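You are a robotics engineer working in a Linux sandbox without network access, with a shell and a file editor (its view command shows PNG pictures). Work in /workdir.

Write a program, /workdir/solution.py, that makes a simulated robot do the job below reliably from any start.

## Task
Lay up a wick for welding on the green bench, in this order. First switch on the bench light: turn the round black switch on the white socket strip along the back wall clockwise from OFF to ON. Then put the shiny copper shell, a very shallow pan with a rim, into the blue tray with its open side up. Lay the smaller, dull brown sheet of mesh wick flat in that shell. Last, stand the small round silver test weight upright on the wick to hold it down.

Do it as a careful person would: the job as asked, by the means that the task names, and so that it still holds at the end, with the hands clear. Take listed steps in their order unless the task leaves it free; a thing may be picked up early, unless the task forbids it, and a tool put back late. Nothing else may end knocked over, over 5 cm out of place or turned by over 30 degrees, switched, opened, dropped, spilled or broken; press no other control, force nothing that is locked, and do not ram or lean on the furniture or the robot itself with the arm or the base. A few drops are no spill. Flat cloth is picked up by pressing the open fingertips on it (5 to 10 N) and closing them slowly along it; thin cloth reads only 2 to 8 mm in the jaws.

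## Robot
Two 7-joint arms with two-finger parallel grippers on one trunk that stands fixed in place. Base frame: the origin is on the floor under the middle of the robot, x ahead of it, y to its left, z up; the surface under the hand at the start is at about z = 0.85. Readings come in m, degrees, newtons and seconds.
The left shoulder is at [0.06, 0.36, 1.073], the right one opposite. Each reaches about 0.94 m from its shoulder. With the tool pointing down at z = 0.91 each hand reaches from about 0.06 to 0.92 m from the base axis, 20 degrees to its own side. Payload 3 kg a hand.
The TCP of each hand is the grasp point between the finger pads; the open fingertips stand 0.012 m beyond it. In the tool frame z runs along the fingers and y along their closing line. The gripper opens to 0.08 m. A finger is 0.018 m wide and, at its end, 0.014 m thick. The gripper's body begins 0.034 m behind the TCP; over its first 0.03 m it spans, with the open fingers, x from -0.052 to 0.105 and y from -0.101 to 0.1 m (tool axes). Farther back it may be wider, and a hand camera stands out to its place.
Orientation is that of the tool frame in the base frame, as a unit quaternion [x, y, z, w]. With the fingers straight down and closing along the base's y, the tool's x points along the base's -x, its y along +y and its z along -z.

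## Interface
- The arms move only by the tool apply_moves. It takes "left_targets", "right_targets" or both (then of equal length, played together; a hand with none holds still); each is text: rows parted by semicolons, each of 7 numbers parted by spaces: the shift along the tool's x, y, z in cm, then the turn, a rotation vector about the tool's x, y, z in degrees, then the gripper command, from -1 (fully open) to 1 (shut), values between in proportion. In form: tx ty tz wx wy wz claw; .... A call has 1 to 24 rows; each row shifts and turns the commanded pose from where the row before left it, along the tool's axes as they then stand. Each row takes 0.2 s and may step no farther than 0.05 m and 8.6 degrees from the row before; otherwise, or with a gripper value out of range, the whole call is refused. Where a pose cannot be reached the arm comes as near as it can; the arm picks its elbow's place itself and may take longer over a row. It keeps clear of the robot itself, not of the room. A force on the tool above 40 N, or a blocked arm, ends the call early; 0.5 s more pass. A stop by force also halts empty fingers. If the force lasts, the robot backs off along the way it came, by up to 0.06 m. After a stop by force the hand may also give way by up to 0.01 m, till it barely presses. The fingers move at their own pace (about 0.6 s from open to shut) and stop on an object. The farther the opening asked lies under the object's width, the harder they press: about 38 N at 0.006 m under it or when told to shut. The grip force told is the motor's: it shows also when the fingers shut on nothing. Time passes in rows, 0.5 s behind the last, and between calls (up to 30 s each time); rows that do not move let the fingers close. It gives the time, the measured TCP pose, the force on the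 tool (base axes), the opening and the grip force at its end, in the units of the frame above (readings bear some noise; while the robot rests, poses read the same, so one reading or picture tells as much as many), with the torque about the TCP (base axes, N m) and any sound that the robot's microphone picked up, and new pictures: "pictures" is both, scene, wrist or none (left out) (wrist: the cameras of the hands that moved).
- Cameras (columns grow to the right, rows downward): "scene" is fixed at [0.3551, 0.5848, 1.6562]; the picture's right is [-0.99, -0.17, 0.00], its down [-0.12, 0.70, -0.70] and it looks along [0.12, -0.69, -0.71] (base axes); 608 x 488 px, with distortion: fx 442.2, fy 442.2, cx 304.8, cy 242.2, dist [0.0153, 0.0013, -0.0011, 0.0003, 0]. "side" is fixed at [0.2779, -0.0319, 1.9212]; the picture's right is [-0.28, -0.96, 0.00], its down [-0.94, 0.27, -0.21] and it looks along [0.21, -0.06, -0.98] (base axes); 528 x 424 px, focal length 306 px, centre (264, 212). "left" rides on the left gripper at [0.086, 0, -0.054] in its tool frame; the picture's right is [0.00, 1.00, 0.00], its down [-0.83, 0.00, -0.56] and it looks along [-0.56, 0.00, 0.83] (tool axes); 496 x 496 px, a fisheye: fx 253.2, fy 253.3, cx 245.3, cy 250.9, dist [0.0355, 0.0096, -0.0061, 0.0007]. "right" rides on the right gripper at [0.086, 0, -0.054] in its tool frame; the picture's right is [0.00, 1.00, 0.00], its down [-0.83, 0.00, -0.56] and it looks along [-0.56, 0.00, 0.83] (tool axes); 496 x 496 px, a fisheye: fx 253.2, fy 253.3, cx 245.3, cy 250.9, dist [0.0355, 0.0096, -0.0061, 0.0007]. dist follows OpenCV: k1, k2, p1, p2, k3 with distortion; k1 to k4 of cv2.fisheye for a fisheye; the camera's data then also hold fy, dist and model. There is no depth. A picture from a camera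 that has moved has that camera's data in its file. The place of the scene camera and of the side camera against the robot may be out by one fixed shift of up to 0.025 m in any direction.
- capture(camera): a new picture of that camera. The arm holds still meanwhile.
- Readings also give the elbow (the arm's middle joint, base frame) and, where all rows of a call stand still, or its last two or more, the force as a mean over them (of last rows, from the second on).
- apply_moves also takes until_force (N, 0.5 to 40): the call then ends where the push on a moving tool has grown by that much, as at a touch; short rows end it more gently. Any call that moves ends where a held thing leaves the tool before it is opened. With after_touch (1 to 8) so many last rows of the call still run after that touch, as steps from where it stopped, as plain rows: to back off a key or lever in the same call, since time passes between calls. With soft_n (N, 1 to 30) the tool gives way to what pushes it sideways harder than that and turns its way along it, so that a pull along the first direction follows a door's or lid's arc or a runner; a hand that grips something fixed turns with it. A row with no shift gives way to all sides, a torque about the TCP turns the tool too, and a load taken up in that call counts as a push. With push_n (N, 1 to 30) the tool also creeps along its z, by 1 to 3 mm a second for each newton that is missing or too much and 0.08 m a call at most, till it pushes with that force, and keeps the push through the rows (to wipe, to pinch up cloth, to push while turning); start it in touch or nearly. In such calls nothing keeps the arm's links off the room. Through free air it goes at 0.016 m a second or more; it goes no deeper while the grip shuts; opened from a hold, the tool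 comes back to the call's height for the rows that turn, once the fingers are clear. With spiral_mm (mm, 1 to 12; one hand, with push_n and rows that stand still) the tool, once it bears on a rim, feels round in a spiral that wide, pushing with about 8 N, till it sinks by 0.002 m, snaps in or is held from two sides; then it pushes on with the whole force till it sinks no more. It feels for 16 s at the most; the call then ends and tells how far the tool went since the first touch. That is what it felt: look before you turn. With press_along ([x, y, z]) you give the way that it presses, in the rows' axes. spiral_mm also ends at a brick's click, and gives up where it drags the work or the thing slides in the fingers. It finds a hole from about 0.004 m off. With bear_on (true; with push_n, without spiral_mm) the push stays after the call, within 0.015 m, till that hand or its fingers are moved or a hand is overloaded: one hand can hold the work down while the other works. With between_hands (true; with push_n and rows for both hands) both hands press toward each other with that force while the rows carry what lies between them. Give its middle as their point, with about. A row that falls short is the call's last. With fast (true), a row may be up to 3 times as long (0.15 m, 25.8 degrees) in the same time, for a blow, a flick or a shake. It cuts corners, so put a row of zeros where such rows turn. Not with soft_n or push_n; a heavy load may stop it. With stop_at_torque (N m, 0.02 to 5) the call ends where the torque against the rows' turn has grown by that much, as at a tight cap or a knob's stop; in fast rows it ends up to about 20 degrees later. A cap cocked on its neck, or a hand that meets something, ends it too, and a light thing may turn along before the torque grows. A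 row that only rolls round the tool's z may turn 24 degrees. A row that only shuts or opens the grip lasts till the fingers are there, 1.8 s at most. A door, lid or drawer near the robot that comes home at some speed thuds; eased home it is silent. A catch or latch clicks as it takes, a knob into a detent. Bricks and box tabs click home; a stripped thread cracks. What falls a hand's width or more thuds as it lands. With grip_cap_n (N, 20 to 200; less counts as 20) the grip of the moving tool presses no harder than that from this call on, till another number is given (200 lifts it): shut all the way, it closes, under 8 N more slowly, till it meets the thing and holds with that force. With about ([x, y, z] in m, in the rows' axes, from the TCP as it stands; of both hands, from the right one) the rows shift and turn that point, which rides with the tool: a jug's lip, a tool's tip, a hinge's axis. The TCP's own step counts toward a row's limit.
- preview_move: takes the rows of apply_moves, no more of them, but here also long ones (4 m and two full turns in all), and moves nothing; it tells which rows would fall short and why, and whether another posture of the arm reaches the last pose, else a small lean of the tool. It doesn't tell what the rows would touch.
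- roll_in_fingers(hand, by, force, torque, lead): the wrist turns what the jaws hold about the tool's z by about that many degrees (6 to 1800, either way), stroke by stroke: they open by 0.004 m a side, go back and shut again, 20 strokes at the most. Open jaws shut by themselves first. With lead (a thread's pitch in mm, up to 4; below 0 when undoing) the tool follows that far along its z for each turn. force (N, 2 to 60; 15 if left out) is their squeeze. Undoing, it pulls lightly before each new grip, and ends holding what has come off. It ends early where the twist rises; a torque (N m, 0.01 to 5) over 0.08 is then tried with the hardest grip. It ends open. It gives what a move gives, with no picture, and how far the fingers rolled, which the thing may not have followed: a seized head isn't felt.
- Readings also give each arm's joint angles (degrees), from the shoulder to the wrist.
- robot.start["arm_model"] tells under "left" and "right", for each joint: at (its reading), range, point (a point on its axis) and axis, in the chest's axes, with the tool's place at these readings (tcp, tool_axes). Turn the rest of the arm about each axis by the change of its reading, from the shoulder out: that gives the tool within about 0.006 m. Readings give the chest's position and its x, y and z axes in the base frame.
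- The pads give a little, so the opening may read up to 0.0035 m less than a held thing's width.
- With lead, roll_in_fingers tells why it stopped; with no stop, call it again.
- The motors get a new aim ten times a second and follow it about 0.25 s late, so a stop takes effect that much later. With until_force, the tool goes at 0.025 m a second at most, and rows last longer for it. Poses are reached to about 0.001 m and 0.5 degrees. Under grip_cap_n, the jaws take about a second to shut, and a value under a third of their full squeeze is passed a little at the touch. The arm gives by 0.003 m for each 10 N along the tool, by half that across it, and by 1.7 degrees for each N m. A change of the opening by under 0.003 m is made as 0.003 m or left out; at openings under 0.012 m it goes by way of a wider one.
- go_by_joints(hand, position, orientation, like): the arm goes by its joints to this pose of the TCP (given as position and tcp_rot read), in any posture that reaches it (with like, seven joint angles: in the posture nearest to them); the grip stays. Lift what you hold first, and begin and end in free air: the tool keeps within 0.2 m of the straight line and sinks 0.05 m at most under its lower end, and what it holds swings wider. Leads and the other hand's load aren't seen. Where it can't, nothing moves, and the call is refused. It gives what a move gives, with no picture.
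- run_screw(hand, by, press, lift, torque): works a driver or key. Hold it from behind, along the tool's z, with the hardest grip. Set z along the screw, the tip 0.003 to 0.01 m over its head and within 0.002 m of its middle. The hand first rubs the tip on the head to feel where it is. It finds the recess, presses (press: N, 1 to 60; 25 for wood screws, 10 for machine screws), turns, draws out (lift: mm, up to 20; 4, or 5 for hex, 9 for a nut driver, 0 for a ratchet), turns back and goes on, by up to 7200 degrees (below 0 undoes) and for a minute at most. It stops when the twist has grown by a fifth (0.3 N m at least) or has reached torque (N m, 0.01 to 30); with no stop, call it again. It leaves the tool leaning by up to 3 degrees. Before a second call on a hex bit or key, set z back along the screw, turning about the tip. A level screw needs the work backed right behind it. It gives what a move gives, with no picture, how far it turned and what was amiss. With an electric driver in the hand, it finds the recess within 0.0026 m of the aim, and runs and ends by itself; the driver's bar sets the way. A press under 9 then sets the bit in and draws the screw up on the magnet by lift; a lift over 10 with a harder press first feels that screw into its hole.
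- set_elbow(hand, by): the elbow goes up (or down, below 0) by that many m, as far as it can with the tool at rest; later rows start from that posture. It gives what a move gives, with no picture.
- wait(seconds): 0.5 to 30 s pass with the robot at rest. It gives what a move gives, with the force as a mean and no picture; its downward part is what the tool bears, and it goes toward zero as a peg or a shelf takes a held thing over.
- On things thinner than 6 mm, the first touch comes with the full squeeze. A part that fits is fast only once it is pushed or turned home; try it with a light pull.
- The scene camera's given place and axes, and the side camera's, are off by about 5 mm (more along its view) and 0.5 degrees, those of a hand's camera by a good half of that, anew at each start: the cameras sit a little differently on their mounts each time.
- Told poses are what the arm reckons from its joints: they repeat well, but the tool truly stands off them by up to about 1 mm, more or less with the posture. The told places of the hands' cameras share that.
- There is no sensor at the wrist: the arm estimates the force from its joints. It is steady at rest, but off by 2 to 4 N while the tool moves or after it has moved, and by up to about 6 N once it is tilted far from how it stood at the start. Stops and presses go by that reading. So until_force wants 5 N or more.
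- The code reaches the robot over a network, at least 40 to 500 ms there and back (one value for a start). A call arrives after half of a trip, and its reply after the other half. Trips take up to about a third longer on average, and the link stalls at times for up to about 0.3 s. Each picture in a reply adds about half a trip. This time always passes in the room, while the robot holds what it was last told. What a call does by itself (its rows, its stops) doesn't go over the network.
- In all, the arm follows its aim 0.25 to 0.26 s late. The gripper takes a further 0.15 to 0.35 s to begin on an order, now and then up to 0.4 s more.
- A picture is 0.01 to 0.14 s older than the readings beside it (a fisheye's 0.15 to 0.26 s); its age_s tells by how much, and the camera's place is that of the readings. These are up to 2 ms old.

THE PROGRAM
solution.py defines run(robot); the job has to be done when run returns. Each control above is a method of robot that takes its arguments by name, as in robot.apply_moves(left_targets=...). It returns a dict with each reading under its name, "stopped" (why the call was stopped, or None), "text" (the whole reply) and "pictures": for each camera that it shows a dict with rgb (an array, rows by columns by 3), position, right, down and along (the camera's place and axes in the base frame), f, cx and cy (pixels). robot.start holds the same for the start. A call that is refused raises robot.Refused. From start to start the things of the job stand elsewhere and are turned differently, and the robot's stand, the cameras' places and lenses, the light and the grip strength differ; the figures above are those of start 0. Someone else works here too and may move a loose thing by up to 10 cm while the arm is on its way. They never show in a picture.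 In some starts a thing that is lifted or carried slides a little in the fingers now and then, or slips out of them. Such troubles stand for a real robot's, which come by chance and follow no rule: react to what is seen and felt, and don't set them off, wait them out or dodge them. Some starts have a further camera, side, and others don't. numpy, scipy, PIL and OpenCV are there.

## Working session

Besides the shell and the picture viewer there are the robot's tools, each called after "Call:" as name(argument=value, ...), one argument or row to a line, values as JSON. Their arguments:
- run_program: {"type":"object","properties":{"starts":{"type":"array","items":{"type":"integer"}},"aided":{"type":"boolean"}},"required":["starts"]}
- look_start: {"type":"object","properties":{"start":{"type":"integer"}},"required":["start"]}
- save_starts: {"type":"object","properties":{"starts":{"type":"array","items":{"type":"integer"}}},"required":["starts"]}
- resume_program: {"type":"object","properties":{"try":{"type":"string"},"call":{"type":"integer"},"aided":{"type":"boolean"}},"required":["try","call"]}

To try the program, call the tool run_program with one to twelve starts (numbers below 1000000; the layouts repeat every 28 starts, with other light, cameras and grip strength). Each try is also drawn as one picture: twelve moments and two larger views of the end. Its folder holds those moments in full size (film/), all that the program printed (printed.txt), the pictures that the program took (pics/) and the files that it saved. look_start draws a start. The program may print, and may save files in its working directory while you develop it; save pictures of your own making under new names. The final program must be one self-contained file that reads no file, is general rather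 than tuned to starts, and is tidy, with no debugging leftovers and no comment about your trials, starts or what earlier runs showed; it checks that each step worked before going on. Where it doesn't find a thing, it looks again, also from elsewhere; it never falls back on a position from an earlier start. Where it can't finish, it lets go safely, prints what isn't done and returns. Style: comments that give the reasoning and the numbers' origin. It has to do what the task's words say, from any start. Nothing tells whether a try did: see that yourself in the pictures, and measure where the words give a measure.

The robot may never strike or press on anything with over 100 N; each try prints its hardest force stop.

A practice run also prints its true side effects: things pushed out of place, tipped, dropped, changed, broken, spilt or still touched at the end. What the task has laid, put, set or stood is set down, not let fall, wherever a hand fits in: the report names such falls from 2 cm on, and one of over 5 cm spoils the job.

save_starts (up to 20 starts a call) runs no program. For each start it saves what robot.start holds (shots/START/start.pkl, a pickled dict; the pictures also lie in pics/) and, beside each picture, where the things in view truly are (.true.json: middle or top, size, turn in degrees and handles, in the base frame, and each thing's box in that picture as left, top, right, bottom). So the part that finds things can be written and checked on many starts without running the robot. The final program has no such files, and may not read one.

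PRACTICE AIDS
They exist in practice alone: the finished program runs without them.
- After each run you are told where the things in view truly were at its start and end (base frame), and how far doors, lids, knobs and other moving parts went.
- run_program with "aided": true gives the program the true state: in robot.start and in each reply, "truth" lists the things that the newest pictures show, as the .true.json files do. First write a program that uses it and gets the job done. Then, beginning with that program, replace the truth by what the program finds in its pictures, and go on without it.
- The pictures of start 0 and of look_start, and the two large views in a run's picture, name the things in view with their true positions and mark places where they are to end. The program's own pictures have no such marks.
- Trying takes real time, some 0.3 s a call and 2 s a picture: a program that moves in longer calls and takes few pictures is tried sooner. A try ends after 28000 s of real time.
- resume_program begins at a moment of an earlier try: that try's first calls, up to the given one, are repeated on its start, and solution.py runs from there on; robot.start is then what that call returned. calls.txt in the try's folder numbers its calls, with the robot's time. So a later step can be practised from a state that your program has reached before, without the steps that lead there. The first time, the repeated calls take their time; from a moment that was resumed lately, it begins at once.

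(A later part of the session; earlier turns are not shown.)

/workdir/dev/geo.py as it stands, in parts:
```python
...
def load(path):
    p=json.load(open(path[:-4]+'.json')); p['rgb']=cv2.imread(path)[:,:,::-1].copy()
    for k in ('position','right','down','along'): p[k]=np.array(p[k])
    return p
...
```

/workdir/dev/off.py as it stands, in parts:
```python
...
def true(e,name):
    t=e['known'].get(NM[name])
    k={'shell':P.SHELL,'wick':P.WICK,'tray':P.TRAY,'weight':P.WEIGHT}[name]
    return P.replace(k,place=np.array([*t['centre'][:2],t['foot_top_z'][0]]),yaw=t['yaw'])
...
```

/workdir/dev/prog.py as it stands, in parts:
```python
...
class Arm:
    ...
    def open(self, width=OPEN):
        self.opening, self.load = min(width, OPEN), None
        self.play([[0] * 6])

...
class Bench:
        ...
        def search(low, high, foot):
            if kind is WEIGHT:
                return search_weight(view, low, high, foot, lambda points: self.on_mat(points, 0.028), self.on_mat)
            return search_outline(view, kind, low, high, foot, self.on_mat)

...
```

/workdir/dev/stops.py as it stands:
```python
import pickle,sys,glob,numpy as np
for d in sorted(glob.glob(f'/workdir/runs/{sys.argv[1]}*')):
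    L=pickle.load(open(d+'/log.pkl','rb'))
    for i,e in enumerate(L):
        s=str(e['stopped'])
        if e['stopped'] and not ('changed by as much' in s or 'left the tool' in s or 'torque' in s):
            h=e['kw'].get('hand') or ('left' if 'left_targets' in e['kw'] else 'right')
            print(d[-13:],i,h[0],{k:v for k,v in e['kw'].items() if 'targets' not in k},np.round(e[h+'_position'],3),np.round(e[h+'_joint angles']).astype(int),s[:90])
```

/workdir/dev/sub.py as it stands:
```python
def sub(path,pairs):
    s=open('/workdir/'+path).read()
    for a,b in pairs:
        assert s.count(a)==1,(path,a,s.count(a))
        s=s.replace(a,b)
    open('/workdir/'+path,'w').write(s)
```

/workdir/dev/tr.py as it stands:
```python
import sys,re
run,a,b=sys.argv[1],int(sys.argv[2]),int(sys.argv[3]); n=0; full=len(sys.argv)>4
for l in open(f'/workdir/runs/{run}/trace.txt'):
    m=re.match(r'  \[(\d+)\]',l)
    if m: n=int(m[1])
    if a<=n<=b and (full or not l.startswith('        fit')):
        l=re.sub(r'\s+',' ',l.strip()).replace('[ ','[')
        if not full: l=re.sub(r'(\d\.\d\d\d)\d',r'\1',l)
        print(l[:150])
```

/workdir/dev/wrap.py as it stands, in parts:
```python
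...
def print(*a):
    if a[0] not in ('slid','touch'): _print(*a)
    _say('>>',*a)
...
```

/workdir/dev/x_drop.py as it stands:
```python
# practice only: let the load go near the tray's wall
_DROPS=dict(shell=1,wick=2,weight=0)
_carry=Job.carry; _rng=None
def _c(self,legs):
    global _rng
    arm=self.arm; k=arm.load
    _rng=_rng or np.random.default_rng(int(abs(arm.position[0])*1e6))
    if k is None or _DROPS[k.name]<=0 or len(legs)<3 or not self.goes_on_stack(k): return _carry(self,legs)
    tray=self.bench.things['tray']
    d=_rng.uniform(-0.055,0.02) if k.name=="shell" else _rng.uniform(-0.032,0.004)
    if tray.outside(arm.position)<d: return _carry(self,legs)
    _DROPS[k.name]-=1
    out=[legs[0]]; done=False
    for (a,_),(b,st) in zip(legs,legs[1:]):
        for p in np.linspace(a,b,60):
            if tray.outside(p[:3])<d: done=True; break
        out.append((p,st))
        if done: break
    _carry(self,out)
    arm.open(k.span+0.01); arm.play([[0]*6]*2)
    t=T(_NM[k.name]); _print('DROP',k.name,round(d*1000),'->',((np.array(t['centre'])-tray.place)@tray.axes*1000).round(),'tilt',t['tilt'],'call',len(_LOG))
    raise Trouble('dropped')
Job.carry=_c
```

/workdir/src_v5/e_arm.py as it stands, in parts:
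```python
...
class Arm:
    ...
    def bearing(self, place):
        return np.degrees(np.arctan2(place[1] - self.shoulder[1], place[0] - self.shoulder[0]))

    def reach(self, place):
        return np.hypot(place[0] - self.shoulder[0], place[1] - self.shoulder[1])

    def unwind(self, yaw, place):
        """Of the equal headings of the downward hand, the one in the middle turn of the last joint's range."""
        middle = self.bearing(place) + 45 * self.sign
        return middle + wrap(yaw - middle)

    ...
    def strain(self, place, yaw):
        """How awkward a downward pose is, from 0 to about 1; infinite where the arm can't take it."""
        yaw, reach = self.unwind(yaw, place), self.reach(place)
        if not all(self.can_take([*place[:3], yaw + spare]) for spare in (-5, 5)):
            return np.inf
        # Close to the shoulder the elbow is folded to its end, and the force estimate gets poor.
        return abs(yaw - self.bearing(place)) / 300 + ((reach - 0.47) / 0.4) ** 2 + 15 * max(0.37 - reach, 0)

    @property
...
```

```bash
cd /workdir; python dev/tr.py 034_start2881 36 45; sed -n 100,135p runs/034_start2881/trace.txt | cut -c1-260
```

```text
[36] 70 apply r [0.414 -0.172 0.902] F[-2 1 0] w0.079 q[18 -7 11 156 2 31 30]
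find shell 0.96 [0.414 -0.172 0.85 ] 176.6 err [-1.1 -0.7] z0.0 y-0.4 tilt0
[37] 72 apply r [0.414 -0.172 0.869] F[-2 0 0] w0.079 q[17 -1 11 156 1 25 31]
[38] 73 apply r [0.414 -0.172 0.869] F[-2 0 0] w0.079 q[17 -1 11 156 1 25 31]
find shell 0.94 [0.415 -0.172 0.85 ] 176.6 err [-0.3 -0.8] z0.0 y-0.4 tilt0
[39] 74 apply r [0.416 -0.173 0.869] F[-2 1 0] w0.079 q[17 -1 11 156 1 25 30]
[40] 77 apply r [0.415 -0.172 0.862] F[-1 0 0] w0.079 q[17 0 11 156 -1 24 31] stopped in row 11 (right hand): the force on the tool changed by as much
[41] 78 apply r [0.415 -0.172 0.862] F[-1 -1 0] w0.079 q[17 0 11 156 -1 24 32]
find shell 0.88 [0.415 -0.172 0.85 ] 176.7 err [-0.1 -0.7] z0.0 y-0.3 tilt0
[42] 79 apply r [0.415 -0.172 0.866] F[-2 0 -1] w0.079 q[17 0 11 156 0 24 31]
[43] 81 apply r [0.416 -0.172 0.862] F[0 0 0] w0.079 q[17 0 11 156 0 23 31] stopped in row 11 (right hand): the force on the tool passed its limit at 
[44] 82 apply r [0.415 -0.172 0.862] F[0 -1 0] w0.079 q[17 0 11 156 0 23 31]
[45] 83 apply r [0.415 -0.172 0.866] F[-1 0 -1] w0.079 q[17 0 11 156 0 24 31]
  [65] 117 apply r [0.2643 0.2712 0.8696] F[ 0  1 -1] w0.0700 q[ 50  37  25 100 -20  48 -52]
  [66] 118 apply r [0.2643 0.2712 0.8698] F[ 0  1 -1] w0.0700 q[ 50  37  25 100 -20  48 -52]
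        fit wick [1. 1. 1. 1.] err [-0.1 -1. ] z0.0 y-1.2 tilt0 
      find wick 0.88 [0.2639 0.27   0.85  ] 136.8 err [-0.1 -1. ] z0.0 y-1.2 tilt0 
  [67] 119 apply r [0.2638 0.2699 0.8698] F[-1  0  0] w0.0700 q[ 49  37  26 101 -20  47 -52]
  [68] 122 apply r [0.264  0.2701 0.8621] F[-1 -1 -1] w0.0700 q[ 50  38  25 100 -21  47 -52] stopped in row 13 (right hand): the force on the tool changed by as much as was asked; the
  [69] 123 apply r [0.2641 0.2702 0.8622] F[-1 -1 -1] w0.0700 q[ 50  38  25 100 -21  47 -52]
        fit wick [1. 1. 1. 1.] err [-0.1 -1.2] z0.0 y-0.7 tilt0 
      find wick 0.84 [0.2639 0.2698 0.85  ] 137.3 err [-0.1 -1.2] z0.0 y-0.7 tilt0 
  [70] 125 apply r [0.2644 0.2701 0.8635] F[-1  1  1] w0.0459 q[ 50  37  25 101 -21  46 -52] stopped in row 1 (right hand): the held thing left the tool; the commanded pose is now the
  [71] 127 apply r [0.2641 0.27   0.8694] F[-2  1 -1] w0.0459 q[ 50  37  25 101 -21  47 -52]
  [72] 128 apply r [0.2641 0.27   0.8694] F[-2  1 -1] w0.0700 q[ 50  37  25 101 -21  47 -52]
>> With the wick: the jaws didn't close on the wick
  [73] 130 apply r [0.2639 0.2697 0.89  ] F[-2 -1 -1] w0.0700 q[ 49  35  26 101 -20  49 -52]
  [74] 131 apply r [0.2641 0.2692 0.9341] F[ 0  0 -1] w0.0700 q[ 48  31  28 100 -18  53 -54]
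  [75] 133 apply r [0.2495 0.3168 0.9351] F[-2  1 -1] w0.0799 q[ 33  52  57  86 -46  68 -15] right hand out of reach, approached as far as the arm can: row 4 (row 4: the arm would mee
  [76] 134 apply r [0.2499 0.3166 0.9353] F[-1  1 -1] w0.0799 q[ 33  52  57  86 -46  68 -15] right hand out of reach, approached as far as the arm can: row 1 (row 1: the arm would mee
>> On the way to a close look: the right hand didn't get where it was sent: None
  [77] 135 apply r [0.2499 0.3166 0.9352] F[-1  1 -1] w0.0799 q[ 33  52  57  86 -46  68 -15] right hand out of reach, approached as far as the arm can: row 1 (row 1: the arm would mee
  [78] 136 apply r [0.2499 0.3166 0.9352] F[-1  1 -1] w0.0799 q[ 33  52  57  86 -46  68 -15] right hand out of reach, approached as far as the arm can: row 1 (row 1: the arm would mee
>> On the way to a close look: the right hand didn't get where it was sent: None
  [79] 137 apply r [0.2499 0.3166 0.9352] F[-1  1 -2] w0.0799 q[ 33  52  57  86 -46  68 -15] right hand out of reach, approached as far as the arm can: row 1 (row 1: the arm would mee
>> On the way to a close look: a move of the left arm was refused: it found no way there; nothing moved
  [80] 138 apply r [0.2499 0.3166 0.9352] F[-1  1 -1] w0.0799 q[ 33  52  57  86 -46  68 -15] right hand out of reach, approached as far as the arm can: row 1 (row 1: the arm would mee
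  [81] 141 go_by r [ 0.3797 -0.2003  1.1199] F[-2  1 -1] w0.0799 q[ 26 -36   1 146   0  70  26]
  [82] 142 apply r [ 0.3799 -0.2     1.1197] F[-2  0 -1] w0.0799 q[ 26 -36   1 146   0  71  26]
  [83] 144 go_by l [0.3797 0.1994 1.1194] F[0 1 1] w0.0799 q[ 25 -36   1 146   1  71  26]
  [84] 145 apply l [0.3799 0.1998 1.1196] F[0 0 1] w0.0799 q[ 25 -36   1 146   1  71  26]
        fit tray [1.   1.   0.95 0.7 ] err [1.1 0.2] z0.0 y-0.2 tilt0 
      find tray 0.73 [0.3851 0.0942 0.85  ] 17.8 err [1.1 0.2] z0.0 y-0.2 tilt0 
        fit tray [1. 1. 1. 1.] err [-0.7 -2.4] z0.0 y0.7 tilt0 
      find tray 0.93 [0.3833 0.0916 0.85  ] 18.7 err [-0.7 -2.4] z0.0 y0.7 tilt0 
        fit wick [0.   1.   0.05 0.95] err [ 128.8 -178.8] z7.5 y-29.9 tilt0 
      find wick 0.53
        fit wick [1.   1.   0.95 1.  ] err [-2.1 -2.7] z0.0 y-0.2 tilt0 
      find wick 0.91 [0.2649 0.2733 0.85  ] 136.8 err [-2.1 -2.7] z0.0 y-0.2 tilt0 
```

```bash
cd /workdir; grep -n "out of reach" runs/034_start2881/trace.txt | head -1 | cut -c100-500;  python - <<'E'
import re,glob,numpy as np
pts=[]
for f in sorted(glob.glob('runs/0[2-9]*/trace.txt')):
    seen=0
    for l in open(f):
        m=re.match(r'  \[(\d+)\] \d+ \w+ ([lr]) \[ *([-\d.]+) +([-\d.]+) +([-\d.]+) *\].*q\[(.*?)\](.*)',l)
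        if not m: continue
        s=1 if m[2]=='r' else -1; x,y,z=map(float,m.group(3,4,5))
        b=np.degrees(np.arctan2(s*y+0.36,x-0.06)); r=np.hypot(s*y+0.36,x-0.06)
        if 'out of reach' in m[7] and seen<2: seen+=1; print(f[5:18],m[1],m[2],x,y,z,round(b),round(r,2),m[6],m[7][60:150])
        elif z<1.0: pts.append((round(b),round(r,2),round(z,2)))
p=np.array(sorted(set(pts))); print(p[p[:,0]>66][-25:].tolist()); print(p[p[:,1]<0.27].tolist()[:30])
E
```

```text
ght hand out of reach, approached as far as the arm can: row 4 (row 4: the arm would mee
021_start7/tr 15 r 0.9558 -0.0702 1.0544 18 0.94  33  84 -64  26  19  21   3 row 10 (row 10: the arm is stre
021_start7/tr 180 l 0.4859 0.1112 0.934 30 0.49  -50   99  102  130  -89  105 -209 ow 10 (row 10: joint 2, 7 at it
024_start5/tr 249 r 0.2866 0.1734 0.8836 67 0.58  60  26  14 112 -37  58 -46 row 7 (row 7: the arm would mee
024_start5/tr 285 r 0.2853 0.1751 0.8837 67 0.58  79  23  -6 117 -32  48 -59 row 7 (row 7: the arm would mee
026_start23/t 463 r 0.2779 -0.4689 0.9397 -27 0.24 -83 -99  71 174  72 101 -60 row 1 (row 1: joint 2, 4 at its
026_start23/t 464 r 0.2764 -0.4685 0.9415 -27 0.24 -83 -99  71 174  71 101 -62 row 1 (row 1: joint 2, 4 at its
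029_start2821 15 r 0.9556 -0.0697 1.0533 18 0.94  33  81 -58  29  10  19   4 row 11 (row 11: the arm is stre
030_start2877 15 r 0.9563 -0.0706 1.0523 18 0.94  32  81 -56  28   7  20   8 row 11 (row 11: the arm is stre
032_start2881 332 r 0.2415 0.2223 0.9327 73 0.61  33  27  43 112 -24  50  15 row 1 (row 1: the arm would mee
032_start2881 333 r 0.2415 0.2223 0.9327 73 0.61  33  26  43 112 -24  50  15 row 1 (row 1: the arm would mee
033_start2881 98 r 0.2573 0.3267 1.0769 74 0.71  73  31   2  73  -1  75 -20 row 2 (row 2: the arm would mee
033_start2881 99 r 0.2573 0.3267 1.077 74 0.71  73  31   2  73  -1  76 -20 row 1 (row 1: the arm would mee
034_start2881 75 r 0.2495 0.3168 0.9351 74 0.7  33  52  57  86 -46  68 -15 row 4 (row 4: the arm would mee
034_start2881 76 r 0.2499 0.3166 0.9353 74 0.7  33  52  57  86 -46  68 -15 row 1 (row 1: the arm would mee
[[73.0, 0.62, 0.9], [73.0, 0.62, 0.91], [73.0, 0.62, 0.93], [73.0, 0.63, 0.87], [73.0, 0.63, 0.89], [73.0, 0.63, 0.93], [73.0, 0.67, 0.94], [73.0, 0.74, 0.94], [74.0, 0.63, 0.87], [74.0, 0.63, 0.89], [74.0, 0.63, 0.9], [74.0, 0.63, 0.93], [74.0, 0.63, 0.94], [74.0, 0.64, 0.87], [74.0, 0.64, 0.89], [74.0, 0.64, 0.9], [74.0, 0.64, 0.93], [74.0, 0.64, 0.94], [74.0, 0.7, 0.94], [74.0, 0.71, 0.93], [74.0, 0.71, 0.94], [75.0, 0.65, 0.87], [75.0, 0.65, 0.89], [75.0, 0.65, 0.93], [75.0, 0.65, 0.94]]
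[[-29.0, 0.25, 0.94], [-26.0, 0.25, 0.94]]
```

```bash
cd /workdir; python - <<'E'
import sys; sys.path.insert(0,'dev')
from sub import sub
sub('src/e_arm.py',[("""        yaw, reach = self.unwind(yaw, place), self.reach(place)
""","""        yaw, reach, bearing = self.unwind(yaw, place), self.reach(place), self.bearing(place)
"""),("""        # Close to the shoulder the elbow is folded to its end, and the force estimate gets poor.
        return abs(yaw - self.bearing(place)) / 300 + ((reach - 0.47) / 0.4) ** 2 + 15 * max(0.37 - reach, 0)
""","""        folded = 15 * max(0.37 - reach, 0)  # close to the shoulder, the force estimate gets poor
        across = max(self.sign * bearing - 70, 0) / 2  # from about 74 degrees on, the trunk is in the way
        return abs(yaw - bearing) / 300 + ((reach - 0.47) / 0.4) ** 2 + folded + across
""")])
E
sh dev/build.sh "src/z_dbg.py dev/x_drop.py"; python dev/t77.py 034 2>&1 | tail -12 | cut -c1-200
```

```text
034_start2882 96  wick OUT tilt 25 -> 22 tip h 8 hand 29 plate 5 tray 0
034_start2882 107  wick OUT tilt 23 -> 0 tip h 10 hand 48 plate 41 tray 0
```

Call:
run_program(
  starts=[2881,2894,2884,2890,2898,2902],
  aided=true,
)

```text
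start 2881: the program ran to its end; ended at 416 s after 244 calls; force stops 0; side effects: none; picture: runs/035_start2881/film.png
truly, at the start (base frame, m): wick bench light switch middle [0.929, 0.03, 1.05], turned to 0.0 degrees (shut 0.0, open 90.0); clean shell middle [0.416, -0.172, 0.852], turned 177.0 degrees; wick tray top [0.384, 0.094, 0.854], turned 18.0 degrees; mesh wick middle [0.264, 0.271, 0.851], turned -42.0 degrees; test weight middle [0.469, 0.293, 0.872], turned -76.0 degrees; spot welder power switch middle [0.548, -0.17, 0.91], turned to 0.0 degrees (shut 0.0, open 90.0); spot welder ram middle [0.635, -0.4, 1.049], slid to -0.0 (shut 0.0, open 0.04); spot welder lever middle [0.674, -0.451, 1.172], turned to -0.0 degrees (shut 0.0, open 75.0)
truly, at the end (base frame, m): wick bench light switch middle [0.929, 0.03, 1.05], turned to 90.0 degrees (shut 0.0, open 90.0); clean shell middle [0.385, 0.092, 0.856], turned 109.0 degrees; wick tray top [0.385, 0.092, 0.854], turned 19.0 degrees; mesh wick middle [0.385, 0.093, 0.858], turned -71.0 degrees; test weight middle [0.385, 0.091, 0.881], turned -73.0 degrees; wick tray middle [0.385, 0.092, 0.864], turned 19.0 degrees; spot welder power switch middle [0.548, -0.17, 0.91], turned to 0.0 degrees (shut 0.0, open 90.0); hand brush middle [0.29, -0.761, 0.889], turned 90.0 degrees; spot welder lever middle [0.674, -0.451, 1.172], turned to -0.0 degrees (shut 0.0, open 75.0); spot welder ram middle [0.635, -0.4, 1.049], slid to -0.0 (shut 0.0, open 0.04); powder spoon middle [0.39, -0.68, 0.857], turned -10.0 degrees; powder cup middle [0.43, -0.77, 0.888], turned 90.0 degrees
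truly, parts that move: wick bench light switch turns from 0 (shut) to 90 (open) degrees: 0 at the start, 0 to 90 on the way, 90 at the end; spot welder power switch turns from 0 (shut) to 90 (open) degrees: 0 at the start, 0 to 0 on the way, 0 at the end; spot welder ram slides from 0 (shut) to 40 (open) mm: -0 at the start, -0 to -0 on the way, -0 at the end; spot welder lever turns from 0 (shut) to 75 (open) degrees: -0 at the start, -0 to -0 on the way, -0 at the end; wick bench shells drawer slides from 0 (shut) to 384 (open) mm: 0 at the start, 0 to 0 on the way, 0 at the end; wick bench powder drawer slides from 0 (shut) to 384 (open) mm: 0 at the start, 0 to 0 on the way, 0 at the end
With the shell: the shell slipped out of the fingers
With the shell: the shell isn't where it was seen
With the wick: the wick slipped out of the fingers
With the wick: the jaws didn't close on the wick
With the wick: the left hand didn't get where it was sent: None
DROP wick -1 -> [-31.  79.  29.] tilt 0 call 171
With the wick: dropped
END wick [ 0.9 -0.3  2. ] yaw 0 tilt 0 | weight [-1.9  0.7 23. ] tilt 0 | shell [ 0.  0. -8.] 0
Done: the light switched on, the shell in the tray, the wick in the shell, the weight upright on the wick

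start 2894: the program ran to its end; ended at 386 s after 190 calls; force stops 0; side effects: none; picture: runs/035_start2894/film.png
truly, at the start (base frame, m): wick bench light switch middle [0.929, 0.03, 1.05], turned to 0.0 degrees (shut 0.0, open 90.0); clean shell middle [0.5, -0.188, 0.852], turned -108.0 degrees; wick tray top [0.504, 0.062, 0.854], turned -95.0 degrees; mesh wick middle [0.349, -0.101, 0.851], turned -47.0 degrees; test weight middle [0.402, 0.266, 0.872], turned 114.0 degrees; spot welder ram middle [0.635, -0.4, 1.049], slid to -0.0 (shut 0.0, open 0.04); spot welder power switch middle [0.548, -0.17, 0.91], turned to 0.0 degrees (shut 0.0, open 90.0); spot welder lever middle [0.674, -0.451, 1.172], turned to -0.0 degrees (shut 0.0, open 75.0); mesh roll middle [0.759, 0.17, 1.6], turned -91.0 degrees; wick tray middle [0.504, 0.062, 0.864], turned -95.0 degrees
truly, at the end (base frame, m): wick bench light switch middle [0.929, 0.03, 1.05], turned to 90.0 degrees (shut 0.0, open 90.0); clean shell middle [0.491, 0.063, 0.856], turned 175.0 degrees; wick tray top [0.504, 0.062, 0.854], turned -95.0 degrees; mesh wick middle [0.489, 0.062, 0.858], turned -4.0 degrees; test weight middle [0.492, 0.062, 0.881], turned 109.0 degrees; wick tray middle [0.504, 0.062, 0.864], turned -95.0 degrees; spot welder power switch middle [0.548, -0.17, 0.91], turned to 0.0 degrees (shut 0.0, open 90.0); hand brush middle [0.29, -0.761, 0.889], turned 90.0 degrees; spot welder lever middle [0.674, -0.451, 1.172], turned to -0.0 degrees (shut 0.0, open 75.0); spot welder ram middle [0.635, -0.4, 1.049], slid to -0.0 (shut 0.0, open 0.04); powder spoon middle [0.39, -0.68, 0.857], turned -10.0 degrees; powder cup middle [0.43, -0.77, 0.888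], turned 90.0 degrees
truly, parts that move: wick bench light switch turns from 0 (shut) to 90 (open) degrees: 0 at the start, 0 to 90 on the way, 90 at the end; spot welder ram slides from 0 (shut) to 40 (open) mm: -0 at the start, -0 to -0 on the way, -0 at the end; spot welder power switch turns from 0 (shut) to 90 (open) degrees: 0 at the start, 0 to 0 on the way, 0 at the end; spot welder lever turns from 0 (shut) to 75 (open) degrees: -0 at the start, -0 to -0 on the way, -0 at the end
With the shell: the shell slipped out of the fingers
With the shell: the shell slipped out of the fingers
DROP wick -21 -> [-4. 56. 22.] tilt 21 call 124
With the wick: dropped
With the wick: the wick isn't under the fingertips
END wick [1.9 1.2 2. ] yaw 1 tilt 0 | weight [-3.  -0.3 23. ] tilt 0 | shell [  0. -13.  -8.] 0
Done: the light switched on, the shell in the tray, the wick in the shell, the weight upright on the wick

start 2884: the program ran to its end; ended at 424 s after 206 calls; force stops 0; side effects: clean shell was let fall 4 cm into its place; picture: runs/035_start2884/film.png
truly, at the start (base frame, m): wick bench light switch middle [0.929, -0.02, 1.05], turned to 0.0 degrees (shut 0.0, open 90.0); clean shell middle [0.401, -0.214, 0.852], turned 152.0 degrees; wick tray top [0.47, 0.019, 0.854], turned -115.0 degrees; mesh wick middle [0.272, 0.112, 0.851], turned 158.0 degrees; test weight middle [0.303, 0.026, 0.872], turned -126.0 degrees; spot welder lever middle [0.673, -0.501, 1.172], turned to -0.0 degrees (shut 0.0, open 75.0); spot welder ram middle [0.635, -0.45, 1.049], slid to -0.0 (shut 0.0, open 0.04); spot welder power switch middle [0.548, -0.22, 0.91], turned to 0.0 degrees (shut 0.0, open 90.0); wick tray middle [0.47, 0.019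, 0.864], turned -115.0 degrees
truly, at the end (base frame, m): wick bench light switch middle [0.929, -0.02, 1.05], turned to 90.0 degrees (shut 0.0, open 90.0); clean shell middle [0.454, -0.02, 0.856], turned 156.0 degrees; wick tray top [0.467, 0.019, 0.854], turned -115.0 degrees; mesh wick middle [0.454, -0.021, 0.858], turned 156.0 degrees; test weight middle [0.456, -0.02, 0.881], turned -135.0 degrees; wick tray middle [0.467, 0.019, 0.864], turned -115.0 degrees; spot welder power switch middle [0.548, -0.22, 0.91], turned to 0.0 degrees (shut 0.0, open 90.0); contact thermometer middle [0.375, 0.764, 0.862], turned 70.0 degrees
truly, parts that move: wick bench light switch turns from 0 (shut) to 90 (open) degrees: 0 at the start, 0 to 90 on the way, 90 at the end; spot welder lever turns from 0 (shut) to 75 (open) degrees: -0 at the start, -0 to -0 on the way, -0 at the end; spot welder ram slides from 0 (shut) to 40 (open) mm: -0 at the start, -0 to -0 on the way, -0 at the end; spot welder power switch turns from 0 (shut) to 90 (open) degrees: 0 at the start, 0 to 0 on the way, 0 at the end; wick bench shells drawer slides from 0 (shut) to 384 (open) mm: 0 at the start, 0 to 0 on the way, 0 at the end; wick bench powder drawer slides from 0 (shut) to 384 (open) mm: 0 at the start, 0 to 0 on the way, 0 at the end
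DROP shell -41 -> [-66.  -8.   6.] tilt 0 call 46
With the shell: dropped
With the wick: the wick isn't where it was seen
DROP wick -13 -> [47. 78. 29.] tilt 0 call 114
With the wick: dropped
END wick [-0.4  0.9  2. ] yaw 0 tilt 0 | weight [-1.4 -1.7 23. ] tilt 0 | shell [41.  5. -8.] 0
Done: the light switched on, the shell in the tray, the wick in the shell, the weight upright on the wick

start 2890: the program ran to its end; ended at 544 s after 320 calls; force stops 0; side effects: none; picture: runs/035_start2890/film.png
truly, at the start (base frame, m): wick bench light switch middle [0.929, -0.07, 1.05], turned to 0.0 degrees (shut 0.0, open 90.0); clean shell middle [0.413, -0.42, 0.852], turned -160.0 degrees; wick tray top [0.509, 0.025, 0.854], turned 2.0 degrees; mesh wick middle [0.424, -0.189, 0.851], turned -129.0 degrees; test weight middle [0.339, 0.199, 0.872], turned -168.0 degrees; spot welder lever middle [0.673, -0.551, 1.172], turned to -0.0 degrees (shut 0.0, open 75.0); spot welder ram middle [0.635, -0.5, 1.049], slid to -0.0 (shut 0.0, open 0.04); spot welder power switch middle [0.548, -0.27, 0.91], turned to 0.0 degrees (shut 0.0, open 90.0); wick tray middle [0.509, 0.025, 0.864], turned 2.0 degrees; mesh roll middle [0.76, -0.142, 1.6], turned -87.0 degrees
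truly, at the end (base frame, m): wick bench light switch middle [0.929, -0.07, 1.05], turned to 90.0 degrees (shut 0.0, open 90.0); clean shell middle [0.514, 0.024, 0.856], turned -178.0 degrees; wick tray top [0.511, 0.024, 0.854], turned 2.0 degrees; mesh wick middle [0.514, 0.023, 0.858], turned -177.0 degrees; test weight middle [0.514, 0.025, 0.881], turned 56.0 degrees; wick tray middle [0.511, 0.024, 0.864], turned 2.0 degrees; contact thermometer middle [0.375, 0.714, 0.862], turned 70.0 degrees; spot welder power switch middle [0.548, -0.27, 0.91], turned to 0.0 degrees (shut 0.0, open 90.0)
truly, parts that move: wick bench light switch turns from 0 (shut) to 90 (open) degrees: 0 at the start, 0 to 90 on the way, 90 at the end; spot welder lever turns from 0 (shut) to 75 (open) degrees: -0 at the start, -0 to -0 on the way, -0 at the end; spot welder ram slides from 0 (shut) to 40 (open) mm: -0 at the start, -0 to -0 on the way, -0 at the end; spot welder power switch turns from 0 (shut) to 90 (open) degrees: 0 at the start, 0 to 0 on the way, 0 at the end
With the shell: the shell slipped out of the fingers
With the wick: the jaws didn't close on the wick
With the wick: the jaws didn't close on the wick
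DROP wick -22 -> [-60. -49.  20.] tilt 19 call 142
With the wick: dropped
With the weight: the weight slipped out of the fingers
END wick [0. 1. 2.] yaw 1 tilt 0 | weight [-0.1 -2.  23. ] tilt 0 | shell [ 3. -0. -8.] 0
Done: the light switched on, the shell in the tray, the wick in the shell, the weight upright on the wick

start 2898: the program ran to its end; ended at 343 s after 205 calls; force stops 1, the hardest at 40 N; side effects: none; picture: runs/035_start2898/film.png
truly, at the start (base frame, m): wick bench light switch middle [0.929, -0.07, 1.05], turned to 0.0 degrees (shut 0.0, open 90.0); clean shell middle [0.463, -0.381, 0.852], turned 10.0 degrees; wick tray top [0.465, 0.123, 0.854], turned -106.0 degrees; mesh wick middle [0.285, -0.134, 0.851], turned 90.0 degrees; test weight middle [0.434, -0.07, 0.872], turned 177.0 degrees; spot welder lever middle [0.674, -0.551, 1.172], turned to -0.0 degrees (shut 0.0, open 75.0); spot welder ram middle [0.635, -0.5, 1.049], slid to -0.0 (shut 0.0, open 0.04); spot welder power switch middle [0.548, -0.27, 0.91], turned to 0.0 degrees (shut 0.0, open 90.0); wick tray middle [0.465, 0.123, 0.864], turned -106.0 degrees; mesh roll middle [0.76, -0.034, 1.6], turned -90.0 degrees
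truly, at the end (base frame, m): wick bench light switch middle [0.929, -0.07, 1.05], turned to 90.0 degrees (shut 0.0, open 90.0); clean shell middle [0.478, 0.168, 0.856], turned -16.0 degrees; wick tray top [0.466, 0.123, 0.854], turned -106.0 degrees; mesh wick middle [0.478, 0.167, 0.858], turned 164.0 degrees; test weight middle [0.479, 0.167, 0.881], turned 176.0 degrees; wick tray middle [0.466, 0.123, 0.864], turned -106.0 degrees; spot welder lever middle [0.674, -0.551, 1.172], turned to -0.0 degrees (shut 0.0, open 75.0); spot welder ram middle [0.635, -0.5, 1.049], slid to -0.0 (shut 0.0, open 0.04); hand brush middle [0.29, -0.861, 0.889], turned 90.0 degrees; spot welder power switch middle [0.548, -0.27, 0.91], turned to 0.0 degrees (shut 0.0, open 90.0)
truly, parts that move: wick bench light switch turns from 0 (shut) to 90 (open) degrees: 0 at the start, 0 to 90 on the way, 90 at the end; spot welder lever turns from 0 (shut) to 75 (open) degrees: -0 at the start, -0 to -0 on the way, -0 at the end; spot welder ram slides from 0 (shut) to 40 (open) mm: -0 at the start, -0 to -0 on the way, -0 at the end; spot welder power switch turns from 0 (shut) to 90 (open) degrees: 0 at the start, 0 to 0 on the way, 0 at the end
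With the shell: the shell slipped out of the fingers
With the shell: the shell slipped out of the fingers
With the wick: the wick slipped out of the fingers
DROP wick -23 -> [-89.  18.  21.] tilt 22 call 135
With the wick: dropped
END wick [ 0.3 -1.   2. ] yaw 0 tilt 0 | weight [ 1.   0.3 23. ] tilt 0 | shell [-47.  -1.  -8.] 0
Done: the light switched on, the shell in the tray, the wick in the shell, the weight upright on the wick

start 2902: the program ran to its end; ended at 314 s after 165 calls; force stops 2, the hardest at 40 N; side effects: none; picture: runs/035_start2902/film.png
truly, at the start (base frame, m): wick bench light switch middle [0.929, -0.07, 1.05], turned to 0.0 degrees (shut 0.0, open 90.0); clean shell middle [0.342, -0.387, 0.852], turned -129.0 degrees; wick tray top [0.469, 0.029, 0.854], turned 115.0 degrees; mesh wick middle [0.357, -0.218, 0.851], turned -98.0 degrees; test weight middle [0.304, 0.139, 0.872], turned 173.0 degrees; spot welder lever middle [0.674, -0.551, 1.172], turned to -0.0 degrees (shut 0.0, open 75.0); spot welder ram middle [0.635, -0.5, 1.049], slid to -0.0 (shut 0.0, open 0.04); powder can middle [0.764, -0.249, 1.574], turned -88.0 degrees; powder can middle [0.766, -0.369, 1.574], turned -92.0 degrees; spot welder power switch middle [0.548, -0.27, 0.91], turned to 0.0 degrees (shut 0.0, open 90.0); powder can middle [0.764, -0.485, 1.574], turned -87.0 degrees; wick tray middle [0.469, 0.029, 0.864], turned 115.0 degrees; mesh roll middle [0.76, 0.07, 1.6], turned -91.0 degrees
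truly, at the end (base frame, m): wick bench light switch middle [0.929, -0.07, 1.05], turned to 90.0 degrees (shut 0.0, open 90.0); clean shell middle [0.477, -0.009, 0.856], turned -155.0 degrees; wick tray top [0.469, 0.029, 0.854], turned 115.0 degrees; mesh wick middle [0.478, -0.01, 0.858], turned -155.0 degrees; test weight middle [0.478, -0.007, 0.881], turned 169.0 degrees; wick tray middle [0.469, 0.029, 0.864], turned 115.0 degrees; spot welder power switch middle [0.548, -0.27, 0.91], turned to 0.0 degrees (shut 0.0, open 90.0); contact thermometer middle [0.375, 0.714, 0.862], turned 70.0 degrees
truly, parts that move: wick bench light switch turns from 0 (shut) to 90 (open) degrees: 0 at the start, 0 to 90 on the way, 90 at the end; spot welder lever turns from 0 (shut) to 75 (open) degrees: -0 at the start, -0 to -0 on the way, -0 at the end; spot welder ram slides from 0 (shut) to 40 (open) mm: -0 at the start, -0 to -0 on the way, -0 at the end; spot welder power switch turns from 0 (shut) to 90 (open) degrees: 0 at the start, 0 to 0 on the way, 0 at the end; wick bench shells drawer slides from 0 (shut) to 384 (open) mm: 0 at the start, 0 to 0 on the way, 0 at the end; wick bench powder drawer slides from 0 (shut) to 384 (open) mm: 0 at the start, 0 to 0 on the way, 0 at the end
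With the shell: the shell isn't where it was seen
DROP shell 0 -> [-109.   71.   30.] tilt 0 call 54
With the shell: dropped
DROP wick -9 -> [-50.  60.  22.] tilt 22 call 101
With the wick: dropped
With the wick: the wick isn't under the fingertips
END wick [-0.5  1.3  2. ] yaw 0 tilt 0 | weight [-1.3 -2.7 23. ] tilt 0 | shell [-38.   9.  -8.] 0
Done: the light switched on, the shell in the tray, the wick in the shell, the weight upright on the wick
```

```bash
cd /workdir; n=$(grep -n "left hand didn't get" runs/035_start2881/trace.txt | head -1 | cut -d: -f1); sed -n "$((n-32)),$((n+8))p" runs/035_start2881/trace.txt | grep -v "  fit" | cut -c1-220; python dev/stops.py 035 | cut -c1-200
```

```text
  [135] 223 apply r [0.2503 0.258  0.8695] F[ 0  0 -1] w0.0697 q[ 51  34  24 105 -19  45 -49]
      find wick 0.83 [0.2499 0.2578 0.85  ] 133.6 err [-0.1 -1.2] z0.0 y-0.4 tilt0 
  [136] 226 apply r [0.2496 0.2579 0.8619] F[0 1 0] w0.0697 q[ 52  35  23 105 -19  44 -49] stopped in row 13 (right hand): the force on the tool changed by as much as was asked; the
  [137] 227 apply r [0.2497 0.2579 0.8619] F[1 1 0] w0.0697 q[ 52  35  23 105 -19  44 -49]
      find wick 0.80 [0.2502 0.2573 0.85  ] 134.0 err [ 0.2 -1.7] z0.0 y-0.0 tilt0 
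  [138] 230 apply r [0.2501 0.2584 0.8634] F[ 0 -1 -1] w0.0456 q[ 51  35  24 105 -19  44 -49] stopped in row 1 (right hand): the held thing left the tool; the commanded pose is now the
  [139] 230 apply r [0.25   0.2581 0.8689] F[-2  0 -2] w0.0459 q[ 51  34  24 105 -18  45 -49]
  [140] 232 apply r [0.25   0.2582 0.8689] F[-2  0 -1] w0.0697 q[ 51  34  24 105 -18  45 -49]
>> With the wick: the jaws didn't close on the wick
  [141] 233 apply r [0.2503 0.2586 0.8896] F[-1  0 -2] w0.0697 q[ 50  32  25 104 -17  47 -50]
  [142] 234 apply r [0.2497 0.2578 0.9349] F[ 1 -1  1] w0.0697 q[ 49  28  26 104 -15  52 -51]
  [143] 236 apply r [0.25   0.2587 1.1   ] F[ 1 -1  0] w0.0697 q[ 47  19  30  92 -10  72 -55]
  [144] 237 go_by l [0.3099 0.54   1.22  ] F[ 1  0 -1] w0.0799 q[-34 -45  -1 137  -1  88 -15]
  [145] 240 go_by r [0.2931 0.2988 1.1204] F[-1  0  0] w0.0697 q[71 27 -1 73  0 79 27]
  [146] 242 apply r [0.2936 0.2998 0.9349] F[ 0  0 -2] w0.0799 q[ 55  36  19  89 -13  57  34]
  [147] 243 apply r [0.2939 0.2991 0.9342] F[ 0  0 -1] w0.0799 q[ 55  36  19  89 -13  57  34]
     confirm tray False err [-0.5 -0.1] z0.0 y0.8 tilt0 
      find tray 0.34
     confirm shell False err [-0.5 -0.7] z0.0 y0.4 tilt0 
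      find wick 0.92 [0.2487 0.2597 0.85  ] 133.4 err [-2.3 -1.3] z0.0 y-0.6 tilt0 
     next_action ##### step wick: wick None
  [148] 245 apply r [0.2944 0.2989 1.0995] F[1 0 2] w0.0799 q[ 55  29  21  76 -10  77  32]
  [149] 249 go_by r [ 0.3094 -0.5399  1.2202] F[0 0 0] w0.0799 q[-34 -45  -1 137   0  89 -15]
  [150] 251 go_by l [0.2487 0.2595 1.1199] F[0 2 0] w0.0799 q[ 28 -68   0 162   0  87 -19]
  [151] 254 apply l [0.2497 0.2585 0.9937] F[0 0 1] w0.0700 q[-26 -99  54 174  55 102 -68] left hand out of reach, approached as far as the arm can: row 5 (row 5: joint 2, 4 at its 
  [152] 254 apply l [0.2505 0.2591 0.9917] F[0 0 0] w0.0700 q[-27 -99  55 174  56 102 -68] left hand out of reach, approached as far as the arm can: row 1 (row 1: joint 2, 4 at its 
>> With the wick: the left hand didn't get where it was sent: None
  [153] 256 apply l [0.2896 0.2156 0.9347] F[-1 -1  1] w0.0799 q[-25 -80  70 170  68  84 -62]
  [154] 256 apply l [0.2896 0.2156 0.9348] F[ 0 -1  0] w0.0799 q[-25 -80  70 170  68  83 -62]
     confirm tray True err [-1.1 -1.1] z0.0 y0.8 tilt0 
     confirm shell True err [-1.1 -0.8] z0.0 y0.3 tilt0 
      find wick 0.92 [0.2493 0.2601 0.85  ] 134.0 err [-1.7 -0.9] z0.0 y0.0 tilt0 
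035_start2898 52 r {'until_force': 5} [ 0.462 -0.38   0.862] [-12   0   9 156   0  24 -12] stopped in row 9 (right hand): the force on the tool passed its limit at 40 N (the reading
035_start2902 114 l {'push_n': 4} [ 0.432 -0.039  0.888] [  39   16    8  128   -3   37 -106] stopped in row 14 (left hand): the force on the tool passed its limit at 40 N (the reading
035_start2902 115 l {} [ 0.432 -0.039  0.889] [  39   16    8  128   -3   37 -106] stopped in row 1 (left hand): the force on the tool passed its limit at 40 N (the readings
```

```bash
cd /workdir; cat dev/moved.py | head -40; cat dev/wrap.py | head -40; ls runs | wc -l; ls runs/035_start2902
```

```text
import pickle,sys,numpy as np
L=pickle.load(open(sys.argv[1]+'/log.pkl','rb')); name=sys.argv[2] if len(sys.argv)>2 else 'wick tray'
last=None
for i,e in enumerate(L):
    t=e['known'].get(name)
    if t is None: continue
    if last is not None and (np.linalg.norm(np.subtract(t['centre'],last['centre']))>0.0025 or abs(t['yaw']-last['yaw'])>2): 
        print(i,{k:v for k,v in e['kw'].items() if 'targets' not in k},np.round(np.subtract(t['centre'],last['centre'])*1000),t['yaw']-last['yaw'],e['stopped'])
    elif e['stopped'] and 'push' not in str(e['stopped']) and 'touch' not in str(e['stopped']): print('  ',i,str(e['stopped'])[:100])
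    last=t

# ------------------------------------------------------------------ dev wrapper
import pickle as _pk, time as _time
np.set_printoptions(precision=4,suppress=True,linewidth=200)
_TR={}; _LOG=[]; _VERB=True
_OUT=None
def _say(*a):
    global _OUT
    _OUT=_OUT or open('trace.txt','w'); _print(*a,file=_OUT,flush=True)
import builtins; _print=builtins.print
def print(*a):
    if a[0] not in ('slid','touch'): _print(*a)
    _say('>>',*a)
def T(name): return _TR.get(name,{})
class _Proxy:
    def __init__(s,r):
        s._r=r; s.Refused=r.Refused; s.start=s._note('start',{},r.start)
    def _note(s,n,kw,rep):
        for t in rep.get('truth',[]) or []:
            if 'centre' in t: _TR[t['name']]=t
        d={k:v for k,v in rep.items() if k not in('pictures','arm_model')}; d['pics']=list(rep.get('pictures') or {}); d['call']=n; d['kw']=kw; d['known']=dict(_TR); _LOG.append(d)
        if _VERB and n not in('capture','start','preview_move'):
            h=kw.get('hand') or ('left' if 'left_targets' in kw else 'right')
            extra=[l[:90] for l in rep['text'].split('\n') if l and not l.startswith(('stops so far','pictures','left_','right_','chest','clock','left joints','right joints'))]
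            _say(f"  [{len(_LOG)-1}] {rep['clock']:.0f} {n[:5]} {h[0]} {np.array(rep[h+'_position'])} F{np.round(rep[h+'_ft_force']).astype(int)} w{rep[h+'_gripper_width']:.4f} q{np.round(rep[h+'_joint angles']).astype(int)}",*extra)
        return {k:v for k,v in rep.items() if k!='truth'}
    def __getattr__(s,n):
        f=getattr(s._r,n)
        return lambda **kw: s._note(n,kw,f(**kw))
_run=run
def run(robot):
    try: _run(_Proxy(robot))
    finally: _pk.dump(_LOG,open('log.pkl','wb'))
137
calls.txt
film
film.png
log.pkl
pics
printed.txt
solution.py
trace.txt
```

```bash
cd /workdir; python dev/tr.py 035_start2902 108 120
```

```text
[108] 208 apply l [0.421 -0.046 0.934] F[-1 -1 0] w0.060 q[41 10 8 128 -2 42 -105]
[109] 210 apply l [0.420 -0.048 0.902] F[0 1 -2] w0.019 q[40 14 8 128 -2 38 -105]
[110] 210 apply l [0.420 -0.048 0.902] F[0 0 -2] w0.016 q[40 14 8 128 -2 38 -105]
find wick 0.53
[111] 212 apply l [0.421 -0.046 0.891] F[0 2 -1] w0.016 q[41 15 8 129 -4 37 -104] stopped in row 5 (left hand): the force on the tool changed by as mu
[112] 214 apply l [0.421 -0.047 0.891] F[0 1 -1] w0.016 q[40 15 8 128 -3 37 -104] stopped in row 3 (left hand): the force on the tool changed by as mu
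[113] 215 apply l [0.421 -0.047 0.891] F[0 1 -1] w0.016 q[40 15 8 128 -3 37 -104]
[114] 218 apply l [0.431 -0.039 0.888] F[1 0 -1] w0.016 q[39 16 8 128 -3 37 -106] stopped in row 14 (left hand): the force on the tool passed its limi
[115] 220 apply l [0.431 -0.039 0.888] F[0 2 0] w0.016 q[39 16 8 128 -3 37 -106] stopped in row 1 (left hand): the force on the tool passed its limit 
[116] 221 apply l [0.431 -0.039 0.935 ] F[-1 -1 -2] w0.016 q[39 10 8 127 -2 43 -106]
[117] 222 apply l [0.421 -0.034 0.934] F[-2 1 -2] w0.079 q[39 9 9 129 -2 42 -106]
[118] 223 apply l [0.421 -0.034 0.934] F[-2 1 -2] w0.079 q[39 9 9 129 -2 42 -106]
confirm tray True err [-0.2 -0.2] z0.0 y0.1 tilt0
confirm shell True err [0.4 0.1] z0.0 y0.7 tilt0
find wick 0.55
update_on_shell True [-54.5 -16.3 0. ] err [-14.6 -11.3] z-3.0 y3.7 tilt17
update_leaning True err [-10.4 -5.4] z-3.0 y-1.0 tilt17
next_action ##### step wick: wick (array([0.477, -0.008, 0.854 ]), np.float64(25.7467977075935))
[119] 227 apply l [0.427 -0.047 0.935] F[0 2 -1] w0.063 q[39 11 9 127 -2 42 -105]
[120] 229 apply l [0.426 -0.047 0.903 ] F[0 0 -2] w0.023 q[39 14 9 128 -3 38 -105]
```

```bash
cd /workdir; cat > dev/t79.py <<'E'
import pickle,glob,numpy as np,re
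seen=set()
for f in sorted(glob.glob('../runs/*/log.pkl')):
    st=int(re.search(r'start(\d+)',f)[1])
    try: L=pickle.load(open(f,'rb'))
    except Exception: continue
    for name in('clean shell','mesh wick','test weight','wick tray'):
        last=None
        for i,e in enumerate(L):
            t=e['known'].get(name)
            if t is None: continue
            hands=min(np.linalg.norm(np.subtract(e[h+'_position'],(last or t)['centre'])) for h in('left','right'))
            if last is not None and np.linalg.norm(np.subtract(t['centre'],last['centre']))>0.015:
                if st not in seen:
                    a,b=np.array(last['centre']),np.array(t['centre'])
                    print(st,st%28,name[-6:],a[:2],b[:2],round(np.linalg.norm(b-a),3),'reach %.2f'%min(np.hypot(b[0]-.06,b[1]-s*.36) for s in(-1,1))); seen.add(st)
                break
            if hands<0.025: break
            last=t
E
cd dev; python t79.py | sort -k2 -n | cut -c1-100; python - <<'E'
import glob,json,numpy as np
out=[]
for n in range(28):
    for f in glob.glob(f'/workdir/shots/{n}/pics/*.true.json')+glob.glob(f'/workdir/shots/{n}/*.true.json'):
        d=json.load(open(f)); d=d if isinstance(d,list) else d.get('things',d)
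        for t in d:
            if t.get('name') in('clean shell','mesh wick','test weight') and 'centre' in t:
                b=t['centre']; out.append((round(min(np.hypot(b[0]-.06,b[1]-s*.36) for s in(-1,1)),2),n,t['name'][-6:],round(b[0],2),round(b[1],2)))
print(sorted(set(out))[:14])
E
```

```text
[(np.float64(0.22), 25, 'h wick', 0.26, 0.27), (np.float64(0.26), 23, ' shell', 0.31, -0.32), (np.float64(0.27), 26, ' shell', 0.33, -0.32), (np.float64(0.28), 7, ' shell', 0.34, -0.39), (np.float64(0.28), 18, ' shell', 0.34, -0.39), (np.float64(0.29), 1, 'weight', 0.26, 0.14), (np.float64(0.29), 5, ' shell', 0.32, -0.23), (np.float64(0.29), 11, 'h wick', 0.27, -0.16), (np.float64(0.29), 20, ' shell', 0.34, -0.42), (np.float64(0.3), 5, 'weight', 0.32, 0.22), (np.float64(0.3), 12, 'weight', 0.3, 0.18), (np.float64(0.3), 15, ' shell', 0.28, -0.15), (np.float64(0.3), 19, 'weight', 0.3, 0.17), (np.float64(0.3), 24, 'weight', 0.28, 0.16)]Traceback (most recent call last):
  File "/workdir/dev/t79.py", line 12, in <module>
    hands=min(np.linalg.norm(np.subtract(e[h+'_position'],(last or t)['centre'])) for h in('left','right'))
  File "/workdir/dev/t79.py", line 12, in <genexpr>
    hands=min(np.linalg.norm(np.subtract(e[h+'_position'],(last or t)['centre'])) for h in('left','right'))
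                                         ~^^^^^^^^^^^^^^^
KeyError: 'left_position'
```

```bash
cd /workdir/dev; sed -i "s/for h in('left','right'))/for h in('left','right') if h+'_position' in e) if 'left_position' in e or 'right_position' in e else 1/" t79.py; python t79.py | sort -k2 -n | cut -c1-100
```

```text
2884 0 h wick [0.272 0.112] [0.33  0.124] 0.059 reach 0.36
1 1  shell [ 0.302 -0.047] [ 0.306 -0.027] 0.02 reach 0.41
2802 2  shell [ 0.4   -0.141] [ 0.367 -0.149] 0.034 reach 0.37
2803 3 h wick [0.398 0.278] [0.365 0.284] 0.034 reach 0.31
3 3  shell [ 0.272 -0.128] [ 0.284 -0.146] 0.022 reach 0.31
5 5 h wick [0.351 0.144] [0.278 0.137] 0.073 reach 0.31
2806 6  shell [ 0.413 -0.42 ] [ 0.393 -0.423] 0.02 reach 0.34
8 8 h wick [0.317 0.062] [0.317 0.145] 0.083 reach 0.34
2809 9 weight [0.272 0.122] [0.309 0.15 ] 0.046 reach 0.33
9 9  shell [ 0.402 -0.258] [ 0.388 -0.304] 0.048 reach 0.33
10 10  shell [ 0.5   -0.188] [ 0.423 -0.232] 0.089 reach 0.38
2810 10  shell [ 0.5   -0.188] [ 0.433 -0.188] 0.067 reach 0.41
2866 10  shell [ 0.5   -0.188] [ 0.431 -0.19 ] 0.069 reach 0.41
2894 10  shell [ 0.5   -0.188] [ 0.494 -0.135] 0.053 reach 0.49
2811 11  shell [ 0.445 -0.198] [ 0.375 -0.224] 0.075 reach 0.34
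2814 14 h wick [ 0.285 -0.134] [ 0.268 -0.093] 0.044 reach 0.34
15 15  shell [ 0.277 -0.155] [ 0.298 -0.207] 0.056 reach 0.28
2816 16 weight [0.321 0.2  ] [0.369 0.219] 0.052 reach 0.34
2872 16 h wick [0.271 0.063] [0.276 0.044] 0.02 reach 0.38
2818 18  shell [ 0.342 -0.387] [ 0.385 -0.403] 0.046 reach 0.33
2902 18  shell [ 0.347 -0.385] [ 0.428 -0.35 ] 0.088 reach 0.37
19 19 h wick [0.321 0.04 ] [0.344 0.09 ] 0.055 reach 0.39
22 22  shell [ 0.314 -0.087] [ 0.307 -0.118] 0.032 reach 0.35
23 23  shell [ 0.313 -0.322] [ 0.31  -0.304] 0.018 reach 0.26
2881 25 h wick [0.264 0.271] [0.302 0.234] 0.053 reach 0.27
2826 26  shell [ 0.33  -0.317] [ 0.384 -0.347] 0.062 reach 0.32
2882 26 h wick [ 0.274 -0.016] [ 0.283 -0.046] 0.031 reach 0.39
```

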